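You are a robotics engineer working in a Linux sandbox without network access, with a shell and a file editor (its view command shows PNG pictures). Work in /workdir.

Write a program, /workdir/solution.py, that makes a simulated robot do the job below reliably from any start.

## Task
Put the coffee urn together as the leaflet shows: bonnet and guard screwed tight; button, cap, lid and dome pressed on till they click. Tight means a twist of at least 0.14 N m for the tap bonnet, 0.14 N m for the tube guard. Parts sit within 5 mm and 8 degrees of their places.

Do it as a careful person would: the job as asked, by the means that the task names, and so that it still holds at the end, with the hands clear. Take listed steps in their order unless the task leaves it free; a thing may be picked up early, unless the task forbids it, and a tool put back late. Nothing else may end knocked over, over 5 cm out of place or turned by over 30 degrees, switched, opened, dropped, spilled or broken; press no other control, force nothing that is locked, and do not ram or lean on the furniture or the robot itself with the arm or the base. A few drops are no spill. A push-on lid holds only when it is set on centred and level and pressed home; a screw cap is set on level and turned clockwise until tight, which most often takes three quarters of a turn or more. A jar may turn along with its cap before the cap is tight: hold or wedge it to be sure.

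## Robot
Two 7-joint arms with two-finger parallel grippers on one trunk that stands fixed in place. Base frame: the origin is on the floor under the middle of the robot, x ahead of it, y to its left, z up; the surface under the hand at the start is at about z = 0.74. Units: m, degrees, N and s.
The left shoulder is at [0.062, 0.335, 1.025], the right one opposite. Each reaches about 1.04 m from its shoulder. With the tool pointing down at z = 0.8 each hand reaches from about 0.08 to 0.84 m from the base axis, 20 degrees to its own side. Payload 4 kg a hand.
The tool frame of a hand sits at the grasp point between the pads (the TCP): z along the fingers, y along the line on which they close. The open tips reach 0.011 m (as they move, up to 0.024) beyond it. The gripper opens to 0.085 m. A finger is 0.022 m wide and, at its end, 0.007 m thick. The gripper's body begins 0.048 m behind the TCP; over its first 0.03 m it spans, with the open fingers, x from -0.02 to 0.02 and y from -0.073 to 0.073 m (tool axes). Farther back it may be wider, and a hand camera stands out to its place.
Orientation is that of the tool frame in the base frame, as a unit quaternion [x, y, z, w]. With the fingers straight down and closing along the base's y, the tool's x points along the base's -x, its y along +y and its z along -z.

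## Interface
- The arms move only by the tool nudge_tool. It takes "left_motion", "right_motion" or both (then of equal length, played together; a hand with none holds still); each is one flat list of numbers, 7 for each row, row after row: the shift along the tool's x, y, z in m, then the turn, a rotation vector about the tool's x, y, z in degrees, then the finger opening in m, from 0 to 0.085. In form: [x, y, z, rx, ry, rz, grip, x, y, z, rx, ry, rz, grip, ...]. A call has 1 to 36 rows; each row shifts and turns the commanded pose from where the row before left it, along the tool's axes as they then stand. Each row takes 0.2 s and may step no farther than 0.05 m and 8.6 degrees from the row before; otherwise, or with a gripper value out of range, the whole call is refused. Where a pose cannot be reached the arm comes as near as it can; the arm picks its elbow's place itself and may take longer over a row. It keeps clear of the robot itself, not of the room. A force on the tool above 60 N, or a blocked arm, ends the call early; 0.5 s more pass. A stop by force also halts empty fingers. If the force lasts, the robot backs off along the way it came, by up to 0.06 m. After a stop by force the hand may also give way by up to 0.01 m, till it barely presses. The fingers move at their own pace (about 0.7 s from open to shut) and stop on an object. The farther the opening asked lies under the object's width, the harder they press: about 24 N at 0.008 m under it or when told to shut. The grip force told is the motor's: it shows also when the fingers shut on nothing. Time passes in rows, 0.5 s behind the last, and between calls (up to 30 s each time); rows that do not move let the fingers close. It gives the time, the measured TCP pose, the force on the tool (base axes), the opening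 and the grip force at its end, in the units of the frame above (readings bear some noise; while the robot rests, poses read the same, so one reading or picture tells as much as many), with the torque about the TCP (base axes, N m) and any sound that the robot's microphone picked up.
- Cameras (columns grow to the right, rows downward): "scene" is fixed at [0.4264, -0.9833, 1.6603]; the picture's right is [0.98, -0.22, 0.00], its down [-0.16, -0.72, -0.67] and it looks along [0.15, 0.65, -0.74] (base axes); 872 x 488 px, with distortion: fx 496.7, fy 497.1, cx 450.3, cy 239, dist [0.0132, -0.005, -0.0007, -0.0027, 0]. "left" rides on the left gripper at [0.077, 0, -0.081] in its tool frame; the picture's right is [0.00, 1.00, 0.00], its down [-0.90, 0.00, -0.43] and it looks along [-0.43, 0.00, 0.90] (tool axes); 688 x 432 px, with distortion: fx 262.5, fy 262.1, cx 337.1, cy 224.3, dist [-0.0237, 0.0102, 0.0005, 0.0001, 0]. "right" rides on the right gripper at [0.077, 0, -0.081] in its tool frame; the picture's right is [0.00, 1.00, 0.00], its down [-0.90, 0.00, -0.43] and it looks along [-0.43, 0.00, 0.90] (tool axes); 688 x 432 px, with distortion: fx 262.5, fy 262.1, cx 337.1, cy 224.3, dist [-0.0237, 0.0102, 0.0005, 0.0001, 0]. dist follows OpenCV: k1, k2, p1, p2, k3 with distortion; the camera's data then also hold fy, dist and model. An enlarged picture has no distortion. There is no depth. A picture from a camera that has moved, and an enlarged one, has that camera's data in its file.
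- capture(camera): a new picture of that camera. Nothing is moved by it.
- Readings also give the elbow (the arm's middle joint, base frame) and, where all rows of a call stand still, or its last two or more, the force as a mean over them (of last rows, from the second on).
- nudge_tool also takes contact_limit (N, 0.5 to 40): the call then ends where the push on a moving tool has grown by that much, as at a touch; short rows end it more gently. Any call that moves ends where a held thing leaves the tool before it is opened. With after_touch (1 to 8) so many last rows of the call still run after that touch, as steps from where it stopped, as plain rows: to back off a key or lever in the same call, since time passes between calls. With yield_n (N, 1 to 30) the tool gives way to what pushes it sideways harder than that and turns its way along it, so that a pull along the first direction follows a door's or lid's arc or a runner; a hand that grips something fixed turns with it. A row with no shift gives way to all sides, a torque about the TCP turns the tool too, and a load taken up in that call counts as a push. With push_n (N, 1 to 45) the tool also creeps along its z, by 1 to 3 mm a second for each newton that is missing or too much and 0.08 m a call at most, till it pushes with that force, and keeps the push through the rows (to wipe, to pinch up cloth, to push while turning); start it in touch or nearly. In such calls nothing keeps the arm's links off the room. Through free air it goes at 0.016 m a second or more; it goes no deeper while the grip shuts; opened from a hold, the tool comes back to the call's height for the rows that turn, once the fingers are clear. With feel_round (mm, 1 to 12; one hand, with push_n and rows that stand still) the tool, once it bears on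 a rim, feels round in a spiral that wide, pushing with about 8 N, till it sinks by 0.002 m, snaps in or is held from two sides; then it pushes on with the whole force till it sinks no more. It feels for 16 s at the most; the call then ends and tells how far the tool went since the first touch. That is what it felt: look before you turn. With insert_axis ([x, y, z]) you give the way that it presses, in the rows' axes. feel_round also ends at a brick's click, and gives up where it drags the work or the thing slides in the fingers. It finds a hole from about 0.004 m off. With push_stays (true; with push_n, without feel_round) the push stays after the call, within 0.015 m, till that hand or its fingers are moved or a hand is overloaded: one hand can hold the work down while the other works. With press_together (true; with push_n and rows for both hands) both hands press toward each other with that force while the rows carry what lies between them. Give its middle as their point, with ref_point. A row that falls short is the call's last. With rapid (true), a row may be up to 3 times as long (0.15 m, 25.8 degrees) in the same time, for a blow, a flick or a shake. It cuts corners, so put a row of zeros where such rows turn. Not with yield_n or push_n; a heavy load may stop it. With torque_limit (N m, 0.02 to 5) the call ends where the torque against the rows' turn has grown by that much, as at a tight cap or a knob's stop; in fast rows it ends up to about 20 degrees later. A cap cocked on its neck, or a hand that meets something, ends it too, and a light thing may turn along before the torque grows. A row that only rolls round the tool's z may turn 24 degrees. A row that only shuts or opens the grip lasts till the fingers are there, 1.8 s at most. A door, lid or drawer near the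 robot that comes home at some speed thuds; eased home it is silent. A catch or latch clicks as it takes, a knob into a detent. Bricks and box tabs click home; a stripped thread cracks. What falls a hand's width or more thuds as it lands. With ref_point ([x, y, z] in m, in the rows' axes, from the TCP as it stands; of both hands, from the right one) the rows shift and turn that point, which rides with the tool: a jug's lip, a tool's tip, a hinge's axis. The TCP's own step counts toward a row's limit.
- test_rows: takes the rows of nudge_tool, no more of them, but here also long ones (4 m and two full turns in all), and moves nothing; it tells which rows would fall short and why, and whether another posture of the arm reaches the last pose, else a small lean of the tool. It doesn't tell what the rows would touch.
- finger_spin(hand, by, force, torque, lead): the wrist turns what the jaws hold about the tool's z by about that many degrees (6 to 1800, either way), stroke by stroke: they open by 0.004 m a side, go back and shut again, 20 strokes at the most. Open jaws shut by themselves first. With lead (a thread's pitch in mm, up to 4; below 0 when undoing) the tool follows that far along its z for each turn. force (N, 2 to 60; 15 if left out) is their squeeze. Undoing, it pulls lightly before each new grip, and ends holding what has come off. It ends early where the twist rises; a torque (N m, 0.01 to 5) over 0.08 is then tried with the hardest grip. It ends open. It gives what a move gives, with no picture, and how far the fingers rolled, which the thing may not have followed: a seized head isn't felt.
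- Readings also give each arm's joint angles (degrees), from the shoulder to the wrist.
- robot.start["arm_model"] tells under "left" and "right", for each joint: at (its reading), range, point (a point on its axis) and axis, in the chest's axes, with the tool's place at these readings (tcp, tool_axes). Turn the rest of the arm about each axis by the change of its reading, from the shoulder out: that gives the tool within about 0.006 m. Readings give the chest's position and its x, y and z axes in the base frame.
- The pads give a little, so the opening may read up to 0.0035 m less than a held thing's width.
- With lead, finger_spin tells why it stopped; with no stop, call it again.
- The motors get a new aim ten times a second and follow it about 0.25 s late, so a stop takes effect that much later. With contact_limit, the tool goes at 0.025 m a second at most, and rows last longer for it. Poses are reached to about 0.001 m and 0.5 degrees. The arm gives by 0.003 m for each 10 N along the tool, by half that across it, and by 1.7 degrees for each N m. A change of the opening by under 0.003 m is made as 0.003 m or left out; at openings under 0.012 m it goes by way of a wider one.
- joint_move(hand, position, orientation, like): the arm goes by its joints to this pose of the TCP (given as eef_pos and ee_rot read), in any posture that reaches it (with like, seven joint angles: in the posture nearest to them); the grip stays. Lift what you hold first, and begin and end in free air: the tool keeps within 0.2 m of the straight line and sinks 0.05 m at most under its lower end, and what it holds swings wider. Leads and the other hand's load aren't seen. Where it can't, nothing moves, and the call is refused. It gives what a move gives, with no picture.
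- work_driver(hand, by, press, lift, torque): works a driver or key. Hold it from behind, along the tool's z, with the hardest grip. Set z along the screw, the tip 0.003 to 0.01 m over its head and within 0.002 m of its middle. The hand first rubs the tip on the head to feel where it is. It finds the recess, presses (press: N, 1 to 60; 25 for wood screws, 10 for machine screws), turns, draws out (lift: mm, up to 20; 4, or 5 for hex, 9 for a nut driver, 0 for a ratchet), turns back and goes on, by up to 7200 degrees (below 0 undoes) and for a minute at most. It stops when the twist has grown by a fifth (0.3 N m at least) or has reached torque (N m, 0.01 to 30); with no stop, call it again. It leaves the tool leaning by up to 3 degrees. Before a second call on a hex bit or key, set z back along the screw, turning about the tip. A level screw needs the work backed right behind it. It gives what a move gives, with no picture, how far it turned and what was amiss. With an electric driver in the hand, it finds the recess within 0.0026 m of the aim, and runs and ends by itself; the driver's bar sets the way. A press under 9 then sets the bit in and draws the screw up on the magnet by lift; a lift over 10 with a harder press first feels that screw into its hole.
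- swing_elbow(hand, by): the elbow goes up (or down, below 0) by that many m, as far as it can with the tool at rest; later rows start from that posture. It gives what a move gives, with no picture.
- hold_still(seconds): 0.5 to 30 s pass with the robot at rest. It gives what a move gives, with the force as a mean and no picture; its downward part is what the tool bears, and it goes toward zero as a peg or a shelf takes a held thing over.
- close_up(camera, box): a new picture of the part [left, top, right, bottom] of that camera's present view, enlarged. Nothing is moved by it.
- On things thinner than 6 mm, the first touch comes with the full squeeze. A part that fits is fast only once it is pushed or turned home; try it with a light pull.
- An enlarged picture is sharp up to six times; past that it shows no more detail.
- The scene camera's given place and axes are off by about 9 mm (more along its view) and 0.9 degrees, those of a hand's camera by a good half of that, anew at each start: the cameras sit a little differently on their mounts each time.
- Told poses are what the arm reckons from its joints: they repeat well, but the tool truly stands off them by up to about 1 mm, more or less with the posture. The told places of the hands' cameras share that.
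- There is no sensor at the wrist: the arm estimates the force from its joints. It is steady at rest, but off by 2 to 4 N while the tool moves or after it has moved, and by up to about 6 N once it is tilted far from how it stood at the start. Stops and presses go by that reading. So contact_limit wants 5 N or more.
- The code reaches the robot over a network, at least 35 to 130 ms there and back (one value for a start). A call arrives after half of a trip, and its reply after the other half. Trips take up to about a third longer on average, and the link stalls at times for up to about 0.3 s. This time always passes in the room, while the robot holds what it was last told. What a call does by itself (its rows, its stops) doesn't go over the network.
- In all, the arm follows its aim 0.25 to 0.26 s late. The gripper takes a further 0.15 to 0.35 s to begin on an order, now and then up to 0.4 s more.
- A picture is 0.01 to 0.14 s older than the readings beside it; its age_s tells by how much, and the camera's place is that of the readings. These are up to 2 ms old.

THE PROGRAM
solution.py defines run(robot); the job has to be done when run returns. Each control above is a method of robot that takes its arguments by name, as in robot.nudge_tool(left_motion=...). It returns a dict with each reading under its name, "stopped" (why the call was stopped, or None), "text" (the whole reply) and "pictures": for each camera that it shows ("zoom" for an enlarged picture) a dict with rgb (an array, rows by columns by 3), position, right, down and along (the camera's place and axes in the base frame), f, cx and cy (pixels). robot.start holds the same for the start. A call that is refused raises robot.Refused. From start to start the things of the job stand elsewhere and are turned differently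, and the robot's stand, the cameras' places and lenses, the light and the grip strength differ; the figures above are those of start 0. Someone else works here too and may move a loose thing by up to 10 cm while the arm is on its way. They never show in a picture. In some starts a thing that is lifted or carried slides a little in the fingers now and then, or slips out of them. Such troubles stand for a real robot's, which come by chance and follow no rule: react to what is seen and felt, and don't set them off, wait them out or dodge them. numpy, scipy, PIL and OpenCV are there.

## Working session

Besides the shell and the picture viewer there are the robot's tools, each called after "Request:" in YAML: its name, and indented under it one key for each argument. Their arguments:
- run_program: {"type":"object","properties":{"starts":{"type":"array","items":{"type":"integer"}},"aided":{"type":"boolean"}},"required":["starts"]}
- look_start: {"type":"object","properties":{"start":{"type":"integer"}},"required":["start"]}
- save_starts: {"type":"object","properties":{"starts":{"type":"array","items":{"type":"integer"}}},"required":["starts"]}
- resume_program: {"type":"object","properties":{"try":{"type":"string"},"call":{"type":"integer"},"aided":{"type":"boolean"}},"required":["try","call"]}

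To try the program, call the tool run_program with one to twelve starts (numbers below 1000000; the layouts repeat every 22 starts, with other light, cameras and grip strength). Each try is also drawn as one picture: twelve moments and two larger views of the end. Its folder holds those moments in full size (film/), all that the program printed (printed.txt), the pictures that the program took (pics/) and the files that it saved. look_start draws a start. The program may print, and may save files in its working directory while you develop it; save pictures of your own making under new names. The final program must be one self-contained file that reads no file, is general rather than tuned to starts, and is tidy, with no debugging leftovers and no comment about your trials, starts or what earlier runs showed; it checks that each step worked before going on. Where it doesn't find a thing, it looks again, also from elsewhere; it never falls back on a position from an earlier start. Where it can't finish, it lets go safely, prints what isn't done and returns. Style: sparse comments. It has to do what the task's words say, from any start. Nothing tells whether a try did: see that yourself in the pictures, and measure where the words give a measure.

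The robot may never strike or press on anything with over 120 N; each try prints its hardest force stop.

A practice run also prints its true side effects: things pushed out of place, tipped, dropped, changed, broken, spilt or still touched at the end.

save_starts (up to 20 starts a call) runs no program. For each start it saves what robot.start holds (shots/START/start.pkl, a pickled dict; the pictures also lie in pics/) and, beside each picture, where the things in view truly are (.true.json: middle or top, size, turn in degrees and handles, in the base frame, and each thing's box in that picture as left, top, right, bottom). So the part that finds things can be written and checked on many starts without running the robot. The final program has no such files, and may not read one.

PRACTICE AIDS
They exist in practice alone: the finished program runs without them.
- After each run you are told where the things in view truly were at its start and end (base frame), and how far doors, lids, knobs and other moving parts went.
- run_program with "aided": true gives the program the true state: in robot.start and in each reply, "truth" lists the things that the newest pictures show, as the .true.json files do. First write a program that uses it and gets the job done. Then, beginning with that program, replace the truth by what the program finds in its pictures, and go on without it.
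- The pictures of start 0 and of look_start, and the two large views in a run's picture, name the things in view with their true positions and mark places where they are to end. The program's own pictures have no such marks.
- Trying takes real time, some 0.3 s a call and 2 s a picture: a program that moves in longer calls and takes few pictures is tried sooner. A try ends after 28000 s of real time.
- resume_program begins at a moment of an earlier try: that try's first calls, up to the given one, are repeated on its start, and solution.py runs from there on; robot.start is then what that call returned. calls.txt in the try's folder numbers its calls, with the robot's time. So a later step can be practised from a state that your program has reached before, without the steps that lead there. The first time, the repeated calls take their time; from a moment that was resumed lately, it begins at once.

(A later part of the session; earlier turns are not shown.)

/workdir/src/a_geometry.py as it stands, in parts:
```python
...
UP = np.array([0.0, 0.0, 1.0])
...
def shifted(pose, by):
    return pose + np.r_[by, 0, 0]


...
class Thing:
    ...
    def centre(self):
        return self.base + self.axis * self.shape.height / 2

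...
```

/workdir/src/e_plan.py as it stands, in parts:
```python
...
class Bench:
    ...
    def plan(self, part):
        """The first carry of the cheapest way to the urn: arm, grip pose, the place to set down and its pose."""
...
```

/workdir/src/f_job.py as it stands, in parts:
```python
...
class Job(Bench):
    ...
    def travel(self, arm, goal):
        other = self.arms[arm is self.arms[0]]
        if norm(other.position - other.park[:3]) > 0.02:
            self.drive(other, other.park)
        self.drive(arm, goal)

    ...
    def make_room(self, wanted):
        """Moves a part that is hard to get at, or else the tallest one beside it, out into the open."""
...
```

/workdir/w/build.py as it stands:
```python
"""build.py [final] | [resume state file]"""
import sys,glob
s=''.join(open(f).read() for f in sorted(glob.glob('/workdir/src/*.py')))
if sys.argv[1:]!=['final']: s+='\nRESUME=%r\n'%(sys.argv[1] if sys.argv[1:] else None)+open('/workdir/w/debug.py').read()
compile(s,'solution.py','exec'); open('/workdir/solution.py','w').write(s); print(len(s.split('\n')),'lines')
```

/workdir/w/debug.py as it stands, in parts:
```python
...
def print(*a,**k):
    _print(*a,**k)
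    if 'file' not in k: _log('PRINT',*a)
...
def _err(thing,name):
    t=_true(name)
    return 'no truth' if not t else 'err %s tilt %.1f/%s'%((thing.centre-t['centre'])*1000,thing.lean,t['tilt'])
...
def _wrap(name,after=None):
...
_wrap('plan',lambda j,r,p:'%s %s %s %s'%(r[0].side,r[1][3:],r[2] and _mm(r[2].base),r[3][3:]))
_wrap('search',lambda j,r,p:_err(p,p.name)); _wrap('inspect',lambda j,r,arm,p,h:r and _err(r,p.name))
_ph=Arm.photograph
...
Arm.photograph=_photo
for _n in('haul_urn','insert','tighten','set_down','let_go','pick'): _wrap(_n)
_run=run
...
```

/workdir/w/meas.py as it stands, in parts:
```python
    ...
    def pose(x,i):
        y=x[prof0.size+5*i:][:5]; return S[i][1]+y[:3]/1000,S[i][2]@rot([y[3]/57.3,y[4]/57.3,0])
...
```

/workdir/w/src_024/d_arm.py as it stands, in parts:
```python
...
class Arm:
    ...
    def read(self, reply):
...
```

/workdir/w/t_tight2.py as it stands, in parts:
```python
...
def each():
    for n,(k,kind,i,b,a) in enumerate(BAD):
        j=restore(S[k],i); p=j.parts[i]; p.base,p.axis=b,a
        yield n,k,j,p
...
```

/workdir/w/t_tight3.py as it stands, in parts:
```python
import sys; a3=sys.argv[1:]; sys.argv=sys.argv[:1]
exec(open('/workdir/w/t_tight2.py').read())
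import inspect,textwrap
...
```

```bash
cd /workdir && cat src/a_geometry.py src/b_parts.py
```

```text
"""Puts the coffee urn together in the leaflet's order, guided by the two hand cameras.

A hand pose is [x, y, z, yaw, tilt]: yaw is the bearing of the hand's camera side, and a
positive tilt leans the fingers toward that side. Profiles and heights over the table are in mm.
"""
import re
from contextlib import suppress
from functools import cached_property, lru_cache
from itertools import product

import cv2
import numpy as np
from scipy.sparse.csgraph import dijkstra
from scipy.spatial.transform import Rotation

MM = 0.001
TABLE = 0.74
UP = np.array([0.0, 0.0, 1.0])
GAP = 3 * MM
FINGERTIP = 0.0235
UPPER_ARM, FOREARM, WRIST = 0.4208, 0.3143, 0.3095


class Setback(Exception):
    """A step went wrong in a way that a fresh attempt may mend."""


class Cramped(Setback):
    """A part lies where the hands cannot get at it properly."""


# ---------------------------------------------------------------- geometry

def norm(v):
    return np.sqrt((v * v).sum(-1))


def unit(v):
    return v / np.maximum(norm(v), 1e-12)[..., None]


def wrap(degrees):
    return (degrees + 180) % 360 - 180


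def heading(degrees):
    a = np.radians(degrees)
    return np.stack([np.cos(a), np.sin(a), 0 * a], -1)


def bearing(v):
    return np.degrees(np.arctan2(v[..., 1], v[..., 0]))


def turn(vector):
    return cv2.Rodrigues(np.asarray(vector, float))[0]


def leaning(yaw, lean):
    """The unit vector that leans from the vertical toward a bearing."""
    return heading(yaw) * np.sin(np.radians(lean)) + UP * np.cos(np.radians(lean))


def axes_along(axis):
    return turn(heading(bearing(axis) + 90) * np.arccos(np.clip(axis[2], -1, 1)))


def frames(poses):
    """The tool's axes, as columns, for hand poses."""
    ahead, tilt = heading(poses[..., 3]), np.radians(poses[..., 4:])
    x, z = ahead * np.cos(tilt) + UP * np.sin(tilt), ahead * np.sin(tilt) - UP * np.cos(tilt)
    return np.stack([x, np.cross(z, x), z], -1)


def shifted(pose, by):
    return pose + np.r_[by, 0, 0]


def swung(pose, pivot, shift, degrees):
    """The pose after a turn about the vertical through a pivot, and a shift."""
    return np.r_[pivot + shift + turn(UP * np.radians(degrees)) @ (pose[:3] - pivot), pose[3] + degrees, pose[4]]


def pinching(points, poses):
    """The poses, moved to where they have these points between their pads."""
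    along = frames(poses)[..., 2]
    tips = points + along * 0.014
    tips[..., 2] = np.maximum(tips[..., 2], TABLE + 0.003 + 0.011 * norm(along[..., :2]))
    return np.concatenate([tips - along * FINGERTIP, poses[..., 3:]], -1)


def between(a, b, step, angle):
    """Evenly spaced poses after a, up to b."""
    count = int(max(norm(b[:3] - a[:3]) / step, norm(b[3:] - a[3:]) / angle)) + 1
    return a + (b - a) * (np.arange(count)[:, None] + 1) / count


def grid(*ranges):
    return np.stack(np.meshgrid(*ranges, indexing='ij'), -1).reshape(-1, len(ranges))


class Shape:
    """A solid of revolution; its (radius, height) profile runs with the material on its left."""
    CELL, PAD = 0.0005, 0.04

    def __init__(self, profile, colour='steel'):
        self.profile, self.colour = np.array(profile, float) * MM, colour
        self.radius, self.height = self.profile.max(0)
        self.sides = np.diff(self.profile, axis=0)
        self.normals = unit(self.sides)[:, ::-1] * [1, -1]
        size = np.int32(np.array([self.height + 2 * self.PAD, self.radius + self.PAD]) / self.CELL)
        outside = np.ones(size, np.uint8)
        cv2.fillPoly(outside, [np.int32(np.round((self.profile + [0, self.PAD]) / self.CELL))], 0)
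        self.field = cv2.distanceTransform(outside, cv2.DIST_L2, 5) * self.CELL

    def distance(self, points):
        rows = np.clip((points[..., 2] + self.PAD) / self.CELL + 0.5, 0, self.field.shape[0] - 1)
        columns = np.minimum(norm(points[..., :2]) / self.CELL + 0.5, self.field.shape[1] - 1)
        return self.field[rows.astype(int), columns.astype(int)]

    def surface(self, count):
        """Points spread evenly over the outer faces, with their normals."""
        share = (np.arange(12) + 0.5) / 12
        spots = (self.profile[:-1, None] + self.sides[:, None] * share[:, None]).reshape(-1, 2)
        outer = (self.normals[:, 0] > -0.5) | (self.profile[1:, 0] > 0.03)
        area = np.cumsum(spots[:, 0] * np.repeat(norm(self.sides) * outer, 12))
        chosen = np.searchsorted(area, (np.arange(count) + 0.5) / count * area[-1])
        out, normals = heading(np.arange(count) * 137.508), self.normals[chosen // 12]
        return out * spots[chosen, :1] + UP * spots[chosen, 1:], out * normals[:, :1] + UP * normals[:, 1:]

    def halo(self, gap):
        """Points just outside the convex hull, with their normals."""
        normals = np.array([leaning(a + 11 * (b % 2), b) for a, b in grid(range(0, 360, 22), range(15, 180, 25))])
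        reach = np.c_[norm(normals[:, :2]), normals[:, 2]] @ self.profile.T
        corner = self.profile[(reach + np.random.default_rng(0).uniform(0, 3 * MM, reach.shape)).argmax(1)]
        return heading(bearing(normals)) * corner[:, :1] + UP * corner[:, 1:] + normals * gap, normals

    def hides(self, points, eye):
        """Whether the solid lies between each point and the eye."""
        ray = unit(eye - points)
        rise = np.where(np.abs(ray[:, 2:]) < 1e-3, 1e-3, ray[:, 2:])
        (r, z), (dr, dz) = self.profile[:-1].T, self.sides.T
        t, dt = (z - points[:, 2:]) / rise, dz / rise
        x, y = points[:, :1] + t * ray[:, :1], points[:, 1:2] + t * ray[:, 1:2]
        dx, dy = dt * ray[:, :1], dt * ray[:, 1:2]
        a, b, c = dx * dx + dy * dy - dr * dr + 1e-18, x * dx + y * dy - r * dr, x * x + y * y - r * r
        square = b * b - a * c
        hit = False
        for sign in (-1, 1):
            u = (sign * np.sqrt(np.maximum(square, 0)) - b) / a
            hit = hit | ((square > 0) & (u >= 0) & (u <= 1) & (t + u * dt > 0))
        return hit.any(1)

    def outline(self, eye, step):
        """Points and tangents of the creases and silhouettes that the eye sees."""
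        found = []
        for (r, z), below, above in zip(self.profile[1:-1], self.normals, self.normals[1:]):
            out = heading(np.linspace(0, 360, int(np.clip(2 * np.pi * r / step, 12, 160)), endpoint=False))
            points = out * r + UP * z
            first, second = (((eye - points) * (out * n[0] + UP * n[1])).sum(1) > 0 for n in (below, above))
            keep = first != second if below @ above > 0.8 else first | second
            n = unit(below + above)
            found.append(np.c_[points, -out[:, 1], out[:, 0], out[:, 2], out * n[0] + UP * n[1]][keep])
        for (r, z), side, n in zip(self.profile, self.sides, self.normals):
            graze = (r * n[0] - (eye[2] - z) * n[1]) / (norm(eye[:2]) * n[0] + 1e-12)
            count = int(norm(np.cross([side[0], 0, side[1]], unit(np.array([norm(eye[:2]), 0, eye[2] - z])))) / step)
            if n[0] > 0.2 and abs(graze) < 1 and count:
                share = (np.arange(count)[:, None] + 0.5) / count
                for out in heading(bearing(eye) + np.degrees(np.arccos(graze)) * np.array([-1, 1])):
                    along = out * side[0] + UP * side[1]
                    found.append(np.c_[out * r + UP * z + share * along,
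                                       np.tile(np.r_[unit(along), out * n[0] + UP * n[1]], (count, 1))])
        found = np.vstack(found)
        found = found[~self.hides(found[:, :3] + found[:, 6:] * 1e-4, eye)]
        return found[:, :3], found[:, 3:6]

    def rest(self, lean):
        """The height of the base over the table when the axis leans by this much."""
        lean = np.radians(lean)
        return (self.profile[:, 0] * np.sin(lean) - self.profile[:, 1] * np.cos(lean)).max()


class Thing:
    def __init__(self, shape, base=None, axis=UP):
        self.shape, self.base, self.axis = shape, base, axis

    @property
    def centre(self):
        return self.base + self.axis * self.shape.height / 2

    @property
    def extent(self):
        return np.hypot(self.shape.radius, self.shape.height / 2)

    @property
    def lean(self):
        return np.degrees(np.arccos(np.clip(self.axis[2], -1, 1)))

    @property
    def lies(self):
        return 45 < self.lean < 135

    def turned(self, pivot, spin, shift=0.0):
        return Thing(self.shape, pivot + shift + turn(spin) @ (self.base - pivot), turn(spin) @ self.axis)

    def local(self, points):
        return (points - self.base) @ axes_along(self.axis)

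    def distance(self, points):
        return self.shape.distance(self.local(points))

    def hides(self, points, eye):
        return self.shape.hides(self.local(points), self.local(eye))

    def hull(self):
        return self.base + self.shape.halo(0)[0] @ axes_along(self.axis).T

    def outline(self, eye, step):
        points, tangents = self.shape.outline(self.local(eye), step)
        axes = axes_along(self.axis)
        return self.base + points @ axes.T, tangents @ axes.T

    def copy(self):
        return Thing(self.shape, self.base.copy(), self.axis.copy())


def stance(thing, yaws):
    """How far the thing's axis leans toward each bearing."""
    return np.degrees(np.arctan2(heading(yaws) @ thing.axis, thing.axis[2]))


def resting(shape, spot, yaw, lean):
    axis = leaning(yaw, lean)
    return Thing(shape, spot - axis * [1, 1, 0] * shape.height / 2 + UP * shape.rest(lean), axis)


class Leaflet:
    """A card that leans back from its foot; ahead points from the foot to behind it."""
    WIDTH, DEPTH, HEIGHT, SLOPE = 0.42, 0.195, 0.265, 0.577

    def __init__(self, foot, yaw):
        self.foot, self.axes = foot, turn(UP * np.radians(yaw))
        self.centre, self.extent = foot + self.axes @ [self.DEPTH / 2, 0, 0.05], 0.25

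    def distance(self, points):
        ahead, side, up = np.moveaxis((points - self.foot) @ self.axes, -1, 0)
        front = (up * self.SLOPE - ahead) / np.hypot(1, self.SLOPE)
        return np.maximum.reduce([front, np.abs(side) - self.WIDTH / 2, ahead - self.DEPTH, up - self.HEIGHT])

    def hull(self):
        section = [(0, 0), (self.DEPTH, 0), (self.HEIGHT * self.SLOPE, self.HEIGHT)]
        corners = np.array([(a, side * self.WIDTH / 2, up) for a, up in section for side in (-1, 1)])
        return self.foot + (corners + np.sign(corners - [0.16, 0, 0]) * [0.012, 0.025, 0.012]) @ self.axes.T


def hand_boxes(opening):
    """The gripper as boxes (low corner, high corner) in the tool frame."""
    inner = opening / 2 / MM
    back = np.interp(opening, [0.03, 0.05, 0.085], [0, 2, 12.5])
    wide = np.interp(opening, [0.03, 0.085], [65, 73])
    finger = [(11, inner, inner + 8, 17 - back, 23.5 - back), (11, inner, inner + 13, -15 - back, 17 - back),
              (14, inner, inner + 22, -27 - back, -15 - back)]
    for near, far in ((-27, -38), (-38, -49), (-49, -62)):
        finger.append((19, inner, min(wide, np.interp(-far + 2 * back, [25, 70], [inner + 22, wide])), far, near))
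    boxes = [((-x, min(s * a, s * b), low), (x, max(s * a, s * b), high))
             for x, a, b, low, high in finger for s in (-1, 1)]
    boxes += [((-20, -30, -62), (20, 30, -48)), ((-22, -wide, -100), (22, wide, -62)),
              ((-38, -38, -140), (38, 38, -85)), ((38, -16, -115), (98, 16, -80)),
              ((-54, -18, -118), (-38, 18, -80)), ((-46, -46, -170), (80, 46, -140)),
              ((-44, -44, -360), (44, 44, -170))]
    return np.array(boxes) * MM


@lru_cache(None)
def hand_points(opening):
    points = []
    for low, high in hand_boxes(opening):
        step = np.interp(-high[2], [0.02, 0.06, 0.17], [0.008, 0.016, 0.035])
        box = grid(*(np.linspace(a, b, int((b - a) / step) + 2) for a, b in zip(low, high)))
        points.append(box[(np.isclose(box, low) | np.isclose(box, high)).any(1)])
    return np.vstack(points)


# ---------------------------------------------------------------- the urn and its parts

BODY = Shape([(0, 0), (77, 0), (71, 55), (70, 55), (70, 202), (71, 202), (71, 205), (68, 205), (68, 68), (30.1, 68),
              (30.1, 76), (23.8, 76), (20.4, 72.5), (20.4, 68), (0, 68)])
TAP = Shape([(0, 47), (6, 47), (11.5, 68), (11.5, 104), (8.5, 104), (8.5, 78), (0, 78)])
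SOCKET = Shape([(0, 72), (12.5, 72), (12.5, 96), (8, 96), (8, 108), (5.5, 108), (5.5, 96), (0, 96)], 'gold')
PIPE = Shape([(0, 0), (9, 0), (9, 92), (0, 92)])
HANDLE = Shape([(0, 150), (26, 150), (26, 176), (0, 176)], 'black')
HOLDER = Shape([(0, 0), (34, 0), (34, 22), (0, 22)], 'wood')
PARKED_HAND = Shape([(0, 0), (75, 0), (100, 90), (100, 200), (60, 200), (60, 400), (0, 400)])
MOUNTS = {'well': BODY, 'socket': SOCKET, 'tap': TAP}
SITES = {'well': 0.0, 'socket': 0.112, 'tap': 0.172}


class Part(Thing):
    """A part to be fitted at a site of the urn.

    grip: the grip's width, and the fingertips' height on the part.
    heights: where its bottom clears the work, meets its fitting, has surely entered it, and is home.
    lying: how far its axis leans when it lies on its side, if it can.
    """

    def __init__(self, name, colour, profile, grip, site, heights, finish='set', lying=90):
        super().__init__(Shape(profile, colour))
        self.name, self.site, self.finish, self.lying = name, site, finish, lying
        self.leans = [0] if lying is None else [0, lying] + [180] * (name not in ('sleeve', 'sight tube'))
        self.width, self.hold = np.array(grip) * MM
        self.clear, self.meet, self.entered, self.seat = TABLE + np.array(heights) * MM
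        self.release = max(self.seat, self.entered - 0.012)
        self.stands = bool(self.shape.radius > self.shape.height / 10)
        self.axis = leaning(0, lying if name == 'guard' else 0)
        self.fitted = self.done = self.fallen = False
        self.missed_at, self.thread, self.setbacks = [], 0, 0

    def lose(self, where, fallen=False):
        self.base, self.fitted = None, False
        self.missed_at.append(where)
        self.fallen |= fallen or len(self.missed_at) > 1

    @property
    def likely_leans(self):
        return self.leans if self.fallen else [round(self.lean, 1)]

    def gripping(self, thing, poses):
        """The poses, moved to where they grip this part in the thing's place."""
        cosine = -frames(poses)[..., 2] @ thing.axis
        hold = min(self.hold, 0.07) if self.lies and thing.base[2] < TABLE + 0.04 else self.hold
        crossing = hold + 0.014 * np.abs(cosine) + 0.011 * np.sqrt(np.maximum(1 - cosine ** 2, 0))
        crossing = np.where(cosine > -0.15, crossing, self.shape.height - crossing)
        return pinching(thing.base + thing.axis * crossing[..., None], poses)


TAP_GRIP = Part('tap', 'steel', TAP.profile / MM, (23, 92), 'tap', (104, 104, 104, 0))


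def parts_list():
    return [
        Part('plunger', 'steel', [(0, 0), (6.8, 0), (8, 2), (8, 20), (3.5, 20), (3.5, 48), (2.3, 50), (0, 50)],
             (7, 30), 'tap', (104, 104, 81, 78)),
        Part('bonnet', 'black', [(4.2, 15), (4.2, 9), (11.9, 9), (11.9, 0), (16.3, 0), (16.3, 15), (4.2, 15),
                                 (4.2, 14)],
             (32.6, 4), 'tap', (128, 119, 103, 95.5), 'screw'),
        Part('button', 'red', [(0, 10), (3.9, 10), (3.9, 0), (10.4, 0), (11, 0.6), (11, 10), (12, 12), (12, 16),
                               (8, 19), (0, 19)], (24, 5), 'tap', (128, 128, 126, 118), 'press'),
        Part('sight tube', 'blue', [(0, 0), (4, 0), (5, 1.5), (5, 83.5), (4, 85), (0, 85)],
             (10, 63), 'socket', (108, 108, 99, 96)),
        Part('guard', 'steel', [(8.5, 88), (8.5, 0), (13.2, 0), (13.2, 17), (11, 17), (11, 88), (8.5, 88), (8.5, 87)],
             (22, 70), 'socket', (181, 108, 106, 96), 'screw', 91.6),
        Part('cap', 'gold', [(0, 8), (11.5, 8), (11.5, 0), (14.5, 0), (14.6, 12.3), (11, 15.3), (0, 15.3)],
             (29.2, 3), 'socket', (184, 184, 182.5, 176), 'press'),
        Part('stem', 'steel', [(0, 0), (18.3, 0), (20, 2), (20, 6.7), (4, 15.2), (4, 49), (9, 49), (9, 53), (4, 53),
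                               (4, 125.7), (2.5, 128.5), (0, 128.5)], (8, 108), 'well', (205, 76, 71, 68), lying=97.6),
        Part('sleeve', 'gold', [(4.6, 20), (4.6, 0), (8.3, 0), (8.85, 0.6), (8.85, 19.4), (8.3, 20), (4.6, 20),
                                (4.6, 19)], (18, 8), 'well', (205, 196, 172, 121)),
        Part('basket', 'steel', [(4.5, 40), (4.5, 0), (56, 0), (58, 2), (58, 40), (56.7, 40), (56.7, 3), (8, 3),
                                 (8, 40), (4.5, 40), (4.5, 39)], (16, 22), 'well', (205, 196, 149, 141), lying=None),
        Part('spreader', 'steel', [(4.5, 19), (4.5, 0), (59, 0), (59, 3), (10, 3), (10, 19), (4.5, 19), (4.5, 18)],
             (19.3, 6.5), 'well', (205, 196, 188, 181.5), lying=None),
        Part('lid', 'steel', [(0, 8), (64, 8), (64, 0), (66.5, 0), (68, 2), (68, 7), (73, 7), (73, 10.6), (50, 20),
                              (15, 26), (15, 40), (8.2, 40), (8.2, 30), (0, 30)],
             (30, 28), 'well', (205, 205, 203.5, 198), 'press', None),
        Part('dome', 'orange', [(0, 0), (6.5, 0), (7.5, 1.5), (7.5, 8), (11.7, 8), (14, 12.3), (14, 22), (11, 28),
                                (0, 28)], (28, 11), 'well', (238, 238, 235, 228.5), 'press'),
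    ]
```

```bash
cd /workdir && cat src/d_arm.py; cat w/t_tight2.py; cat w/t_tight.py; cat w/fake.py
```

```text
# ---------------------------------------------------------------- the arms

class Arm:
    """One arm with its camera. pose is measured and aim is commanded; load is a held part in the tool frame."""

    def __init__(self, robot, side):
        self.robot, self.side, self.sign = robot, side, 1 if side == 'left' else -1
        self.shoulder = np.array([0.062, 0.335 * self.sign, 1.025])
        self.park = np.array([0.43, 0.375 * self.sign - 0.045, 1.12, 0, 0])
        self.mount, self.calibrated = np.zeros(6), False
        self.opening, self.part, self.load, self.clicked = 0.085, None, None, False
        self.read(robot.start)
        self.aim, self.aim_axes = self.pose, self.axes
        self.lens = self.lens_of(robot.capture(camera=side)['pictures'][side])
        self.lens.update(position=(self.lens['position'] - self.position) @ self.axes,
                         axes=self.axes.T @ self.lens['axes'])

    def call(self, control, **arguments):
        reply = getattr(self.robot, control)(**arguments)
        self.read(reply)
        self.clicked |= re.search(r'heard:.*(snap|click)', reply['text']) is not None
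        return reply

    def read(self, reply):
        self.position, self.force, self.torque, self.elbow, self.width, self.joints = (
            np.array(reply[f'{self.side}_{name}'])
            for name in ('eef_pos', 'wrist_force', 'torque', 'elbow', 'gripper_width', 'joint angles'))
        self.axes = Rotation.from_quat(reply[f'{self.side}_ee_rot']).as_matrix()
        wound = bearing(self.position - self.shoulder) - self.sign * self.joints[6]
        yaw = wound + wrap(bearing(self.axes[:, 1]) + 90 - wound)
        self.pose = np.r_[self.position, yaw, np.degrees(np.arctan2(self.axes[2, 0], -self.axes[2, 2]))]

    def high_elbow(self, wrists):
        span, along = norm(wrists - self.shoulder)[..., None], unit(wrists - self.shoulder)
        out = np.minimum((span ** 2 + UPPER_ARM ** 2 - FOREARM ** 2) / (2 * span), UPPER_ARM)
        return self.shoulder + along * out + unit(UP - along * along[..., 2:]) * np.sqrt(UPPER_ARM ** 2 - out ** 2)

    def strain(self, poses):
        """How near each pose is to the arm's limits: up to 0 is easy, 1 is at the limit."""
        _, side, along = np.moveaxis(frames(poses), -1, 0)
        wrists = poses[..., :3] - along * WRIST
        forearm, azimuth = unit(wrists - self.high_elbow(wrists)), bearing(wrists - self.shoulder)
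        hinge = unit(np.cross(along, forearm))
        bend = np.degrees(np.arccos((forearm * along).sum(-1)))
        twist = np.degrees(np.arctan2((np.cross(side, hinge) * along).sum(-1), (side * hinge).sum(-1)))
        twist = poses[..., 3] - azimuth + wrap(twist - poses[..., 3] + azimuth)
        span, out = norm(wrists - self.shoulder), norm((wrists - self.shoulder)[..., :2])
        return np.maximum.reduce([(span - 0.66) / 0.058, (0.37 - out) / 0.1, (bend - 95) / 13, (45 - bend) / 25,
                                  (np.abs(twist) - 110) / 40, (np.abs(azimuth) - 60) / 30])

    def follow(self, poses, **options):
        """Moves the aim through the poses; tells whether nothing stopped it."""
        for first in range(0, len(poses), 36):
            path = np.vstack([self.aim, poses[first:first + 36]])
            axes = np.concatenate([[self.aim_axes], frames(path[1:])])
            shifts = np.einsum('ni,nij->nj', np.diff(path[:, :3], axis=0), axes[:-1])
            turns = Rotation.from_matrix(axes[:-1].transpose(0, 2, 1) @ axes[1:]).as_rotvec(degrees=True)
            rows = np.c_[shifts, turns, np.full(len(shifts), self.opening)].ravel().tolist()
            stopped = self.call('nudge_tool', **{f'{self.side}_motion': rows}, **options)['stopped']
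            if stopped and 'contact_limit' not in options:
                self.aim, self.aim_axes = self.pose, self.axes
                return False
            if stopped:
                path = np.vstack([np.linspace(a, b, 20) for a, b in zip(path, path[1:])])
                path = path[[norm((path - self.pose) * [1, 1, 1, 0.003, 0.003]).argmin()]]
            self.aim, self.aim_axes = path[-1], frames(path[-1])
            if stopped:
                return False
        return True

    def go(self, pose, step=0.02, **options):
        return self.follow(between(self.aim, pose, step, 7), **options)

    def reaim(self):
        """In free air the tool stands at its aim, so a gap between them is an error of bookkeeping."""
        if norm(self.aim[:3] - self.position) > 2 * MM or np.abs(self.aim_axes - self.axes).max() > 0.012:
            self.aim, self.aim_axes = self.pose, self.axes

    def settle(self, pose, within=0.4 * MM):
        """Goes exactly to a pose close by. The arm ignores tiny steps, so each trim comes with a hop."""
        point = self.load.base if self.load else UP * FINGERTIP
        if norm(pose - self.aim) > 1e-6:
            self.follow(np.vstack([between(self.aim, shifted(pose, UP * GAP), 0.012, 7), pose]))
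        for _ in range(4):
            miss = pose[:3] + frames(pose) @ point - self.position - self.axes @ point
            if norm(miss * [1, 1, 0.4]) < within:
                return
            self.aim = shifted(self.aim, -miss * (0.6 if norm(miss) < 1.2 * MM else 1))
            self.follow(np.vstack([between(self.aim, shifted(pose, UP * GAP), 0.012, 7), pose]))
        if norm(miss) > 2 * MM:
            raise Setback(f'the {self.side} hand falls short of its place')

    def rise(self, by, step=0.012, **options):
        return self.go(shifted(self.aim, UP * by), step, **options)

    def sink(self, by, step=0.002, force=6):
        """Feels its way down; tells whether it got there untouched."""
        return by <= 0 or self.rise(-by, step, contact_limit=force)

    def grip(self, opening):
        self.opening = float(np.clip(opening, 0, 0.085))
        self.call('nudge_tool', **{f'{self.side}_motion': [0] * 6 + [self.opening]})

    def lift_elbow(self):
        sag = float(self.high_elbow(self.position - self.axes[:, 2] * WRIST)[2] - self.elbow[2])
        if sag > 0.015:
            with suppress(self.robot.Refused):
                self.call('swing_elbow', hand=self.side, by=min(sag + 0.02, 0.3))

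    def untangle(self):
        """With the second joint bent backward, the first works against its stop; high up, this swaps them round."""
        if self.joints[1] < 0 and self.position[2] > TABLE + 0.3:
            like = np.r_[wrap(self.joints[:3] * [1, -1, 1] + [180, 0, 180]), self.joints[3:]]
            with suppress(self.robot.Refused):
                self.call('joint_move', hand=self.side, position=self.position.tolist(), like=like.tolist(),
                          orientation=Rotation.from_matrix(self.axes).as_quat().tolist())
                self.aim, self.aim_axes = self.pose, self.axes

    @property
    def holding(self):
        return self.width > self.opening + 2 * MM

    def hold(self, thing):
        self.load = Thing(thing.shape, (thing.base - self.position) @ self.axes, thing.axis @ self.axes)

    def carried(self, pose=None):
        position, axes = (self.position, self.axes) if pose is None else (pose[:3], frames(pose))
        return Thing(self.load.shape, position + axes @ self.load.base, axes @ self.load.axis)

    def placing(self, place, yaws):
        """The poses, one for each yaw, that bring the load to a thing's place."""
        yaws, pitch = np.atleast_1d(yaws), np.degrees(np.arctan2(self.load.axis[0], -self.load.axis[2]))
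        poses = np.c_[np.zeros((len(yaws), 3)), yaws, wrap(pitch - stance(place, yaws))]
        poses[:, :3] = place.base - frames(poses) @ self.load.base
        return poses

    @staticmethod
    def lens_of(picture):
        axes = Rotation.from_matrix(np.array([picture[k] for k in ('right', 'down', 'along')]).T).as_matrix()
        return dict(position=np.array(picture['position']), axes=axes, size=picture['rgb'].shape[1::-1],
                    f=picture['f'], cx=picture['cx'], cy=picture['cy'])

    def prospect(self, pose):
        axes = frames(pose)
        lens = dict(self.lens, position=pose[:3] + axes @ self.lens['position'], axes=axes @ self.lens['axes'])
        return View(self, lens, pose[:3], axes, self.width)

    def bearings(self, thing):
        """The hand's yaws that suit a grip on the thing."""
        azimuth = bearing(thing.centre - self.shoulder)
        along = wrap(bearing(thing.axis) + np.array([0, 180]) - azimuth)
        return azimuth + (along if thing.lies else np.arange(-150, 151, 15))

    def photograph(self, things=(), margin=0.012):
        """A picture, enlarged to the things if there are any."""
        middle = half = size = np.array(self.lens['size']) / 2
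        if things:
            view = self.prospect(self.pose)
            spots = view.project(np.vstack([thing.hull() for thing in things]))
            need = np.ptp(spots, axis=0) / 2 + margin / view.scale(things[0].centre)
            half = size * np.clip((need / size).max(), 1 / 6, 1)
            middle = np.clip((spots.min(0) + spots.max(0)) / 2, half, 2 * size - half)
        box = np.clip(np.r_[middle - half, middle + half], 0, np.tile(2 * size, 2))
        picture = self.robot.close_up(camera=self.side, box=box.tolist())['pictures']['zoom']
        return View(self, self.lens_of(picture), self.position, self.axes, self.width, picture['rgb'])


import sys; a2=sys.argv[1:]; sys.argv=sys.argv[:1]
exec(open('/workdir/w/t_tight.py').read())
S=states()
BAD=[b for s in (1,2) for b in pickle.load(open('/workdir/w/tight_%d.pkl'%s,'rb'))]
BAD.append((18,'moved',1,np.array([0.661,-0.315,TABLE]),UP))
def each():
    for n,(k,kind,i,b,a) in enumerate(BAD):
        j=restore(S[k],i); p=j.parts[i]; p.base,p.axis=b,a
        yield n,k,j,p
if a2==['show']:
  for n,k,j,p in each():
    print(n,k,p.name,round(p.lean),round(float(bearing(p.axis))),{a.side[0]:sorted(j.grasps(a,p,p)) for a in j.arms})
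"""Monte Carlo: how often a moved or dropped part cannot be fetched"""
import sys; args=sys.argv[1:]; sys.argv=sys.argv[:1]
exec(open('/workdir/w/fake.py').read())
def states():
    seen={}
    for r in sorted(glob.glob('/workdir/runs/02[3-6]_*')):
        st=sorted(glob.glob(r+'/state_*.pkl'),key=lambda s:int(s.split('_')[-1][:-4])); k=int(r.split('start')[1])
        if st and r[-11:] not in('024_start36','024_start29'): seen[k%22]=st[0]
    return seen
def restore(f,upto=0):
    j=Job(Fake(0)); d=pickle.load(open(f,'rb')); j.area=d['area']; j.leaflet=Leaflet(*d['leaflet']); j.holder=Thing(HOLDER,d['holder'])
    for p,s in zip(j.parts,d['parts']): p.base,p.axis,p.fitted,p.fallen,p.missed_at=s
    j.set_urn(d['foot'],d['yaw'])
    for p in j.parts[:upto]: p.base,p.axis,p.fitted,p.done=j.site(p.site,p.seat),UP,True,True
    for a in j.arms: put(a,a.park); a.calibrated=True
    return j
def cases(n,seed):
    rng=np.random.default_rng(seed); S=list(states().items())
    while n:
        k,f=S[rng.integers(len(S))]; i=rng.integers(12); j=restore(f,i); p=j.parts[i]; kind=rng.choice(['moved','dropped'])
        if kind=='moved':
            if p.name=='sight tube': continue
            t=Thing(p.shape,p.base+heading(rng.uniform(0,360))*rng.uniform(0.04,0.1),p.axis)
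        else:
            s=rng.uniform(0,1); spot=p.base*(1-s)+j.site(p.site)*s+np.r_[rng.normal(0,0.04,2),0]; spot[2]=TABLE
            lean=rng.choice(p.leans) if p.stands and p.shape.height<0.06 else p.lying
            t=resting(p.shape,spot,rng.uniform(0,360),lean)
        if j.inset(t.centre)<0.01 or min(o.distance(np.r_[t.hull(),[t.centre]]).min() for o in [*j.solids(p),j.leaflet])<0.002: continue
        p.base,p.axis=t.base,t.axis; n-=1
        yield k,kind,j,p
def ok(j,p):
    b,a=p.base,p.axis
    try: j.plan(p); return True
    except Setback: p.base,p.axis,p.missed_at=b,a,[]; return False
if args and args[0].isdigit():
    tot={}; bad=[]
    for k,kind,j,p in cases(int(args[0]),int(args[1])):
        r=ok(j,p); tot.setdefault(kind,[]).append(r)
        if not r:
            bad.append((k,kind,[q is p for q in j.parts].index(True),p.base,p.axis))
            near=sorted((o.distance(p.centre[None])[0] if o.distance(p.centre[None])[0]<0.039 else norm((o.centre-p.centre)[:2])-getattr(o,'shape',HOLDER).radius,getattr(o,'name','leaf' if o is j.leaflet else 'holder' if o is j.holder else 'urn')) for o in [*j.solids(p),j.leaflet])
            print(k,kind,p.name,'lean %.0f'%p.lean,p.centre[:2],'urn %.0f'%(1000*norm((p.centre-j.foot)[:2])),' '.join('%s %.0f'%(n,1000*d) for d,n in near[:3]),flush=True)
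    print({k:(len(v),len(v)-sum(v)) for k,v in tot.items()}); pickle.dump(bad,open('/workdir/w/tight_%s.pkl'%args[1],'wb'))
"""Offline kinematic stand-in for planner tests."""
import sys,glob,pickle,time; sys.path.insert(0,'/workdir/w')
exec(''.join(open(f).read() for f in sorted(glob.glob('/workdir/src/[a-f]_*.py'))))
from lay import layout
np.set_printoptions(precision=3,suppress=True,linewidth=170)
NAMES={'plunger':'tap plunger','bonnet':'tap bonnet','button':'tap button','sight tube':'sight tube','guard':'tube guard','cap':'guard cap','stem':'pump stem','sleeve':'spacer sleeve','basket':'coffee basket','spreader':'spreader plate','lid':'urn lid','dome':'lid dome'}
class Fake:
    def __init__(s,k): s.start=pickle.load(open(f'/workdir/shots/{k}/start.pkl','rb')); s.start['text']=''
    def capture(s,camera): return s.start
def put(arm,pose): arm.pose=np.array(pose,float); arm.position=arm.pose[:3]; arm.axes=frames(arm.pose); arm.aim,arm.aim_axes=arm.pose,arm.axes
def world(k):
    j=Job(Fake(k)); T=layout(k); u=T['urn body']; yaw=u['yaw']-90.
    j.set_urn(np.array(u['centre'])-0.053*heading(yaw),yaw); j.area=np.array([0.36,1.08,-0.8,0.55]); j.leaflet=Leaflet(np.array([0.86,-0.5,TABLE]),0)
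    for p in j.parts:
        t=T.get(NAMES[p.name])
        if t is None: p.base=np.array([0.45,0.0,TABLE]); continue
        c=np.array(t['centre'])
        if t['tilt']>45: r=resting(p.shape,np.r_[c[:2],TABLE],t['yaw'],p.lying); p.base,p.axis=r.base,r.axis
        else: p.base=np.r_[c[:2],TABLE+0.005*(p.name=='sight tube')]
    j.holder=Thing(HOLDER,np.r_[j.parts[3].base[:2],TABLE])
    for a in j.arms: put(a,a.park); a.calibrated=True
    return j
def fake_go(self,pose,step=0,**k): put(self,pose); return True
Arm.go=fake_go; Arm.lift_elbow=Arm.untangle=lambda s:0; Job.check_grip=lambda s,a:0
if __name__=='__main__':
  for k in map(int,sys.argv[1:]):
    j=world(k); out=[]; t0=time.time(); l=j.leeway(); out.append('leeway %.0f'%l)
    if l<60:
        pull,swing=j.handier_place(); out.append('haul %s %s grips %s'%(pull*1000,swing,[(a.side,k_,round(c,1),p_[3:]) for a in j.arms for k_,(c,p_) in j.grasps(a,TAP_GRIP,j.mounts['tap']).items()])); j.set_urn(j.foot+pull,j.yaw+swing)
    for p in j.parts:
      try:
        s=p.name[:4]
        for hop in range(5):
            arm,pose,place,aim=j.plan(p); h=j.hover_height(p,pose); arm.opening=arm.width=p.width+0.012
            j.go_look(arm,[p],shifted(pose,UP*h)); j.travel(arm,shifted(pose,UP*h)); put(arm,pose); arm.hold(p); arm.part=p; p.base=None; put(arm,shifted(pose,UP*h)); arm.opening=arm.width=p.width
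            s+=' %s%.0f'%(arm.side[0].upper(),pose[4])+('/%.0f'%aim[4] if aim[4]!=pose[4] else '')
            if place:
                j.travel(arm,shifted(arm.placing(place,aim[3])[0],UP*.035)); p.base,p.axis=place.base,place.axis; arm.load=None; put(arm,shifted(arm.pose,UP*0.01)); continue
            over=j.approach(arm,aim[3]); j.go_look(arm,j.stack(p.site),over); j.travel(arm,over)
            p.base,p.axis,p.fitted=j.site(p.site,p.seat),UP,True; arm.load=None; put(arm,shifted(over,UP*0.01)); break
        if p.finish=='screw':
            arm,*sw=j.stroke(p); sw=j.sweep(p,*sw); s+=' [%s%.0f %.0f]'%(arm.side[0].upper(),sw[0,4],sw[0,3]-sw[-1,3]); j.travel(arm,shifted(sw[0],UP*.03))
      except Setback as e:
        s+=' !!'+str(e); p.base,p.axis,p.fitted=j.site(p.site,p.seat),UP,True
        for a in j.arms: a.load=None; put(a,a.park)
      out.append(s)
    print(k,'t%.0f'%(time.time()-t0),'|'.join(out))
```

```bash
cd /workdir && cat > w/t_room.py <<'EOF'
import sys; a3=sys.argv[1:]; sys.argv=sys.argv[:1]
exec(open('/workdir/w/t_tight2.py').read())
Job.locate=lambda s,a,p:0
def _seize(s,arm,part,pose,height,squarely=True):
    s.travel(arm,shifted(pose,UP*height)); put(arm,pose); arm.width=part.width; arm.opening=0
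    s.note.append('%s %s%.0f/%.0f'%(part.name,arm.side[0],pose[3],pose[4]))
Job.seize=_seize
def _td(s,arm,place):
    arm.part.base,arm.part.axis=place.base,place.axis; arm.load=None; put(arm,shifted(arm.pose,UP*0.03)); s.note.append('-> %s'%place.centre[:2])
Job.touch_down=_td
for n,k,j,p in each():
    if a3 and str(n) not in a3: continue
    j.note=[]; t0=time.time(); res='FAIL'
    for _ in range(4):
        try: j.plan(p); res='ok'; break
        except Cramped:
            b,a=p.base,p.axis
            try: j.make_room(p)
            except Setback as e:
                j.note.append('!!'+str(e)); p.setbacks+=1
                if p.base is None: p.base,p.axis=b,a
    print(n,k,p.name,round(p.lean),res,'t%.0f'%(time.time()-t0),' | '.join(j.note),flush=True)
EOF
python3 - <<'EOF'
import re
s=open('/workdir/w/debug.py').read()
s=s.replace("_wrap('inspect',lambda j,r,arm,p,h:r and _err(r,p.name))","_wrap('inspect',lambda j,r,arm,p,*h:r and _err(r,p.name))")
s=s.replace("for _n in('haul_urn',","for _n in('make_room','haul_urn',")
open('/workdir/w/debug.py','w').write(s)
EOF
python3 w/build.py && timeout 550 python3 w/t_room.py
```

```text
1815 lines
0 11 guard 92 ok t4 guard r31/11 | -> [0.59  0.015]
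1 10 stem 0 FAIL t8 sleeve r11/5 | -> [0.495 0.08 ] | !!no hand can get at the stem | !!no hand can get at the stem | !!no hand can get at the stem
2 11 stem 98 ok t1 
3 19 guard 92 ok t5 guard r-48/13 | -> [0.52 0.01]
4 7 guard 92 ok t5 stem r20/0 | -> [ 0.51 -0.05]
5 6 sleeve 0 FAIL t9 !!no hand can get at the sleeve | !!no hand can get at the sleeve | !!no hand can get at the sleeve | !!no hand can get at the sleeve
6 2 sleeve 90 ok t5 sleeve r-53/-20 | -> [ 0.525 -0.235]
7 13 stem 98 FAIL t6 !!no hand can get at the stem | !!no hand can get at the stem | !!no hand can get at the stem | !!no hand can get at the stem
8 10 plunger 0 FAIL t9 sleeve r11/5 | -> [0.495 0.08 ] | !!no hand can get at the plunger | !!no hand can get at the plunger | !!no hand can get at the plunger
9 14 stem 98 ok t3 stem r-102/-20 | -> [ 0.485 -0.565]
10 15 guard 92 ok t3 guard r-55/-2 | -> [ 0.48 -0.57]
11 12 cap 90 ok t5 cap r84/48 | -> [0.49 0.12]
12 2 bonnet 90 ok t4 bonnet r104/18 | -> [ 0.445 -0.615]
13 16 button 0 ok t3 !!the right hand finds no place to look from | button r-31/10 | -> [ 0.55 -0.14]
14 2 stem 98 ok t1 
15 12 sleeve 90 ok t4 sleeve r-92/-6 | -> [ 0.55 -0.34]
16 1 cap 90 ok t4 cap r-119/-31 | -> [ 0.54  -0.455]
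17 13 sight tube 90 ok t5 basket l-6/13 | -> [ 0.535 -0.015] | sight tube l-115/34 | -> [ 0.515 -0.155]
18 11 guard 92 ok t3 guard r-146/-13 | -> [ 0.51  -0.525]
19 18 plunger 180 FAIL t13 dome r4/-7 | -> [ 0.515 -0.355] | !!the bonnet cannot be moved as planned | !!the bonnet cannot be moved as planned | !!the bonnet cannot be moved as planned
20 1 sleeve 90 FAIL t5 !!no hand can get at the sleeve | !!no hand can get at the sleeve | !!no hand can get at the sleeve | !!no hand can get at the sleeve
21 17 cap 180 ok t3 stem r1/0 | -> [ 0.51 -0.56]
22 17 cap 180 ok t3 cap r-85/-13 | -> [ 0.49 -0.54]
23 4 dome 90 ok t6 dome l-107/-28 | -> [0.525 0.24 ]
24 5 bonnet 90 ok t4 bonnet l-83/16 | -> [0.48 0.14]
25 14 bonnet 180 FAIL t8 !!the right hand finds no place to look from | !!the right hand finds no place to look from | !!the right hand finds no place to look from | !!the right hand finds no place to look from
26 4 stem 98 ok t3 stem r-30/-1 | -> [ 0.525 -0.48 ]
27 7 sight tube 90 ok t4 sight tube r66/19 | -> [0.51 0.07]
28 1 stem 98 FAIL t19 stem r68/48 | !!the right hand finds no free way | !!the right hand finds no place to look from | !!the right hand finds no free way | !!the right hand finds no free way
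29 2 button 90 ok t4 button r-25/-9 | -> [ 0.445 -0.015]
30 7 sight tube 90 ok t2 sight tube r-28/-10 | -> [ 0.55 -0.31]
31 8 plunger 180 FAIL t12 dome r30/-6 | -> [ 0.51  -0.505] | cap r14/-6 | -> [ 0.51  -0.405] | !!no hand can get at the plunger | !!no hand can get at the plunger
32 18 bonnet 0 ok t1 
```

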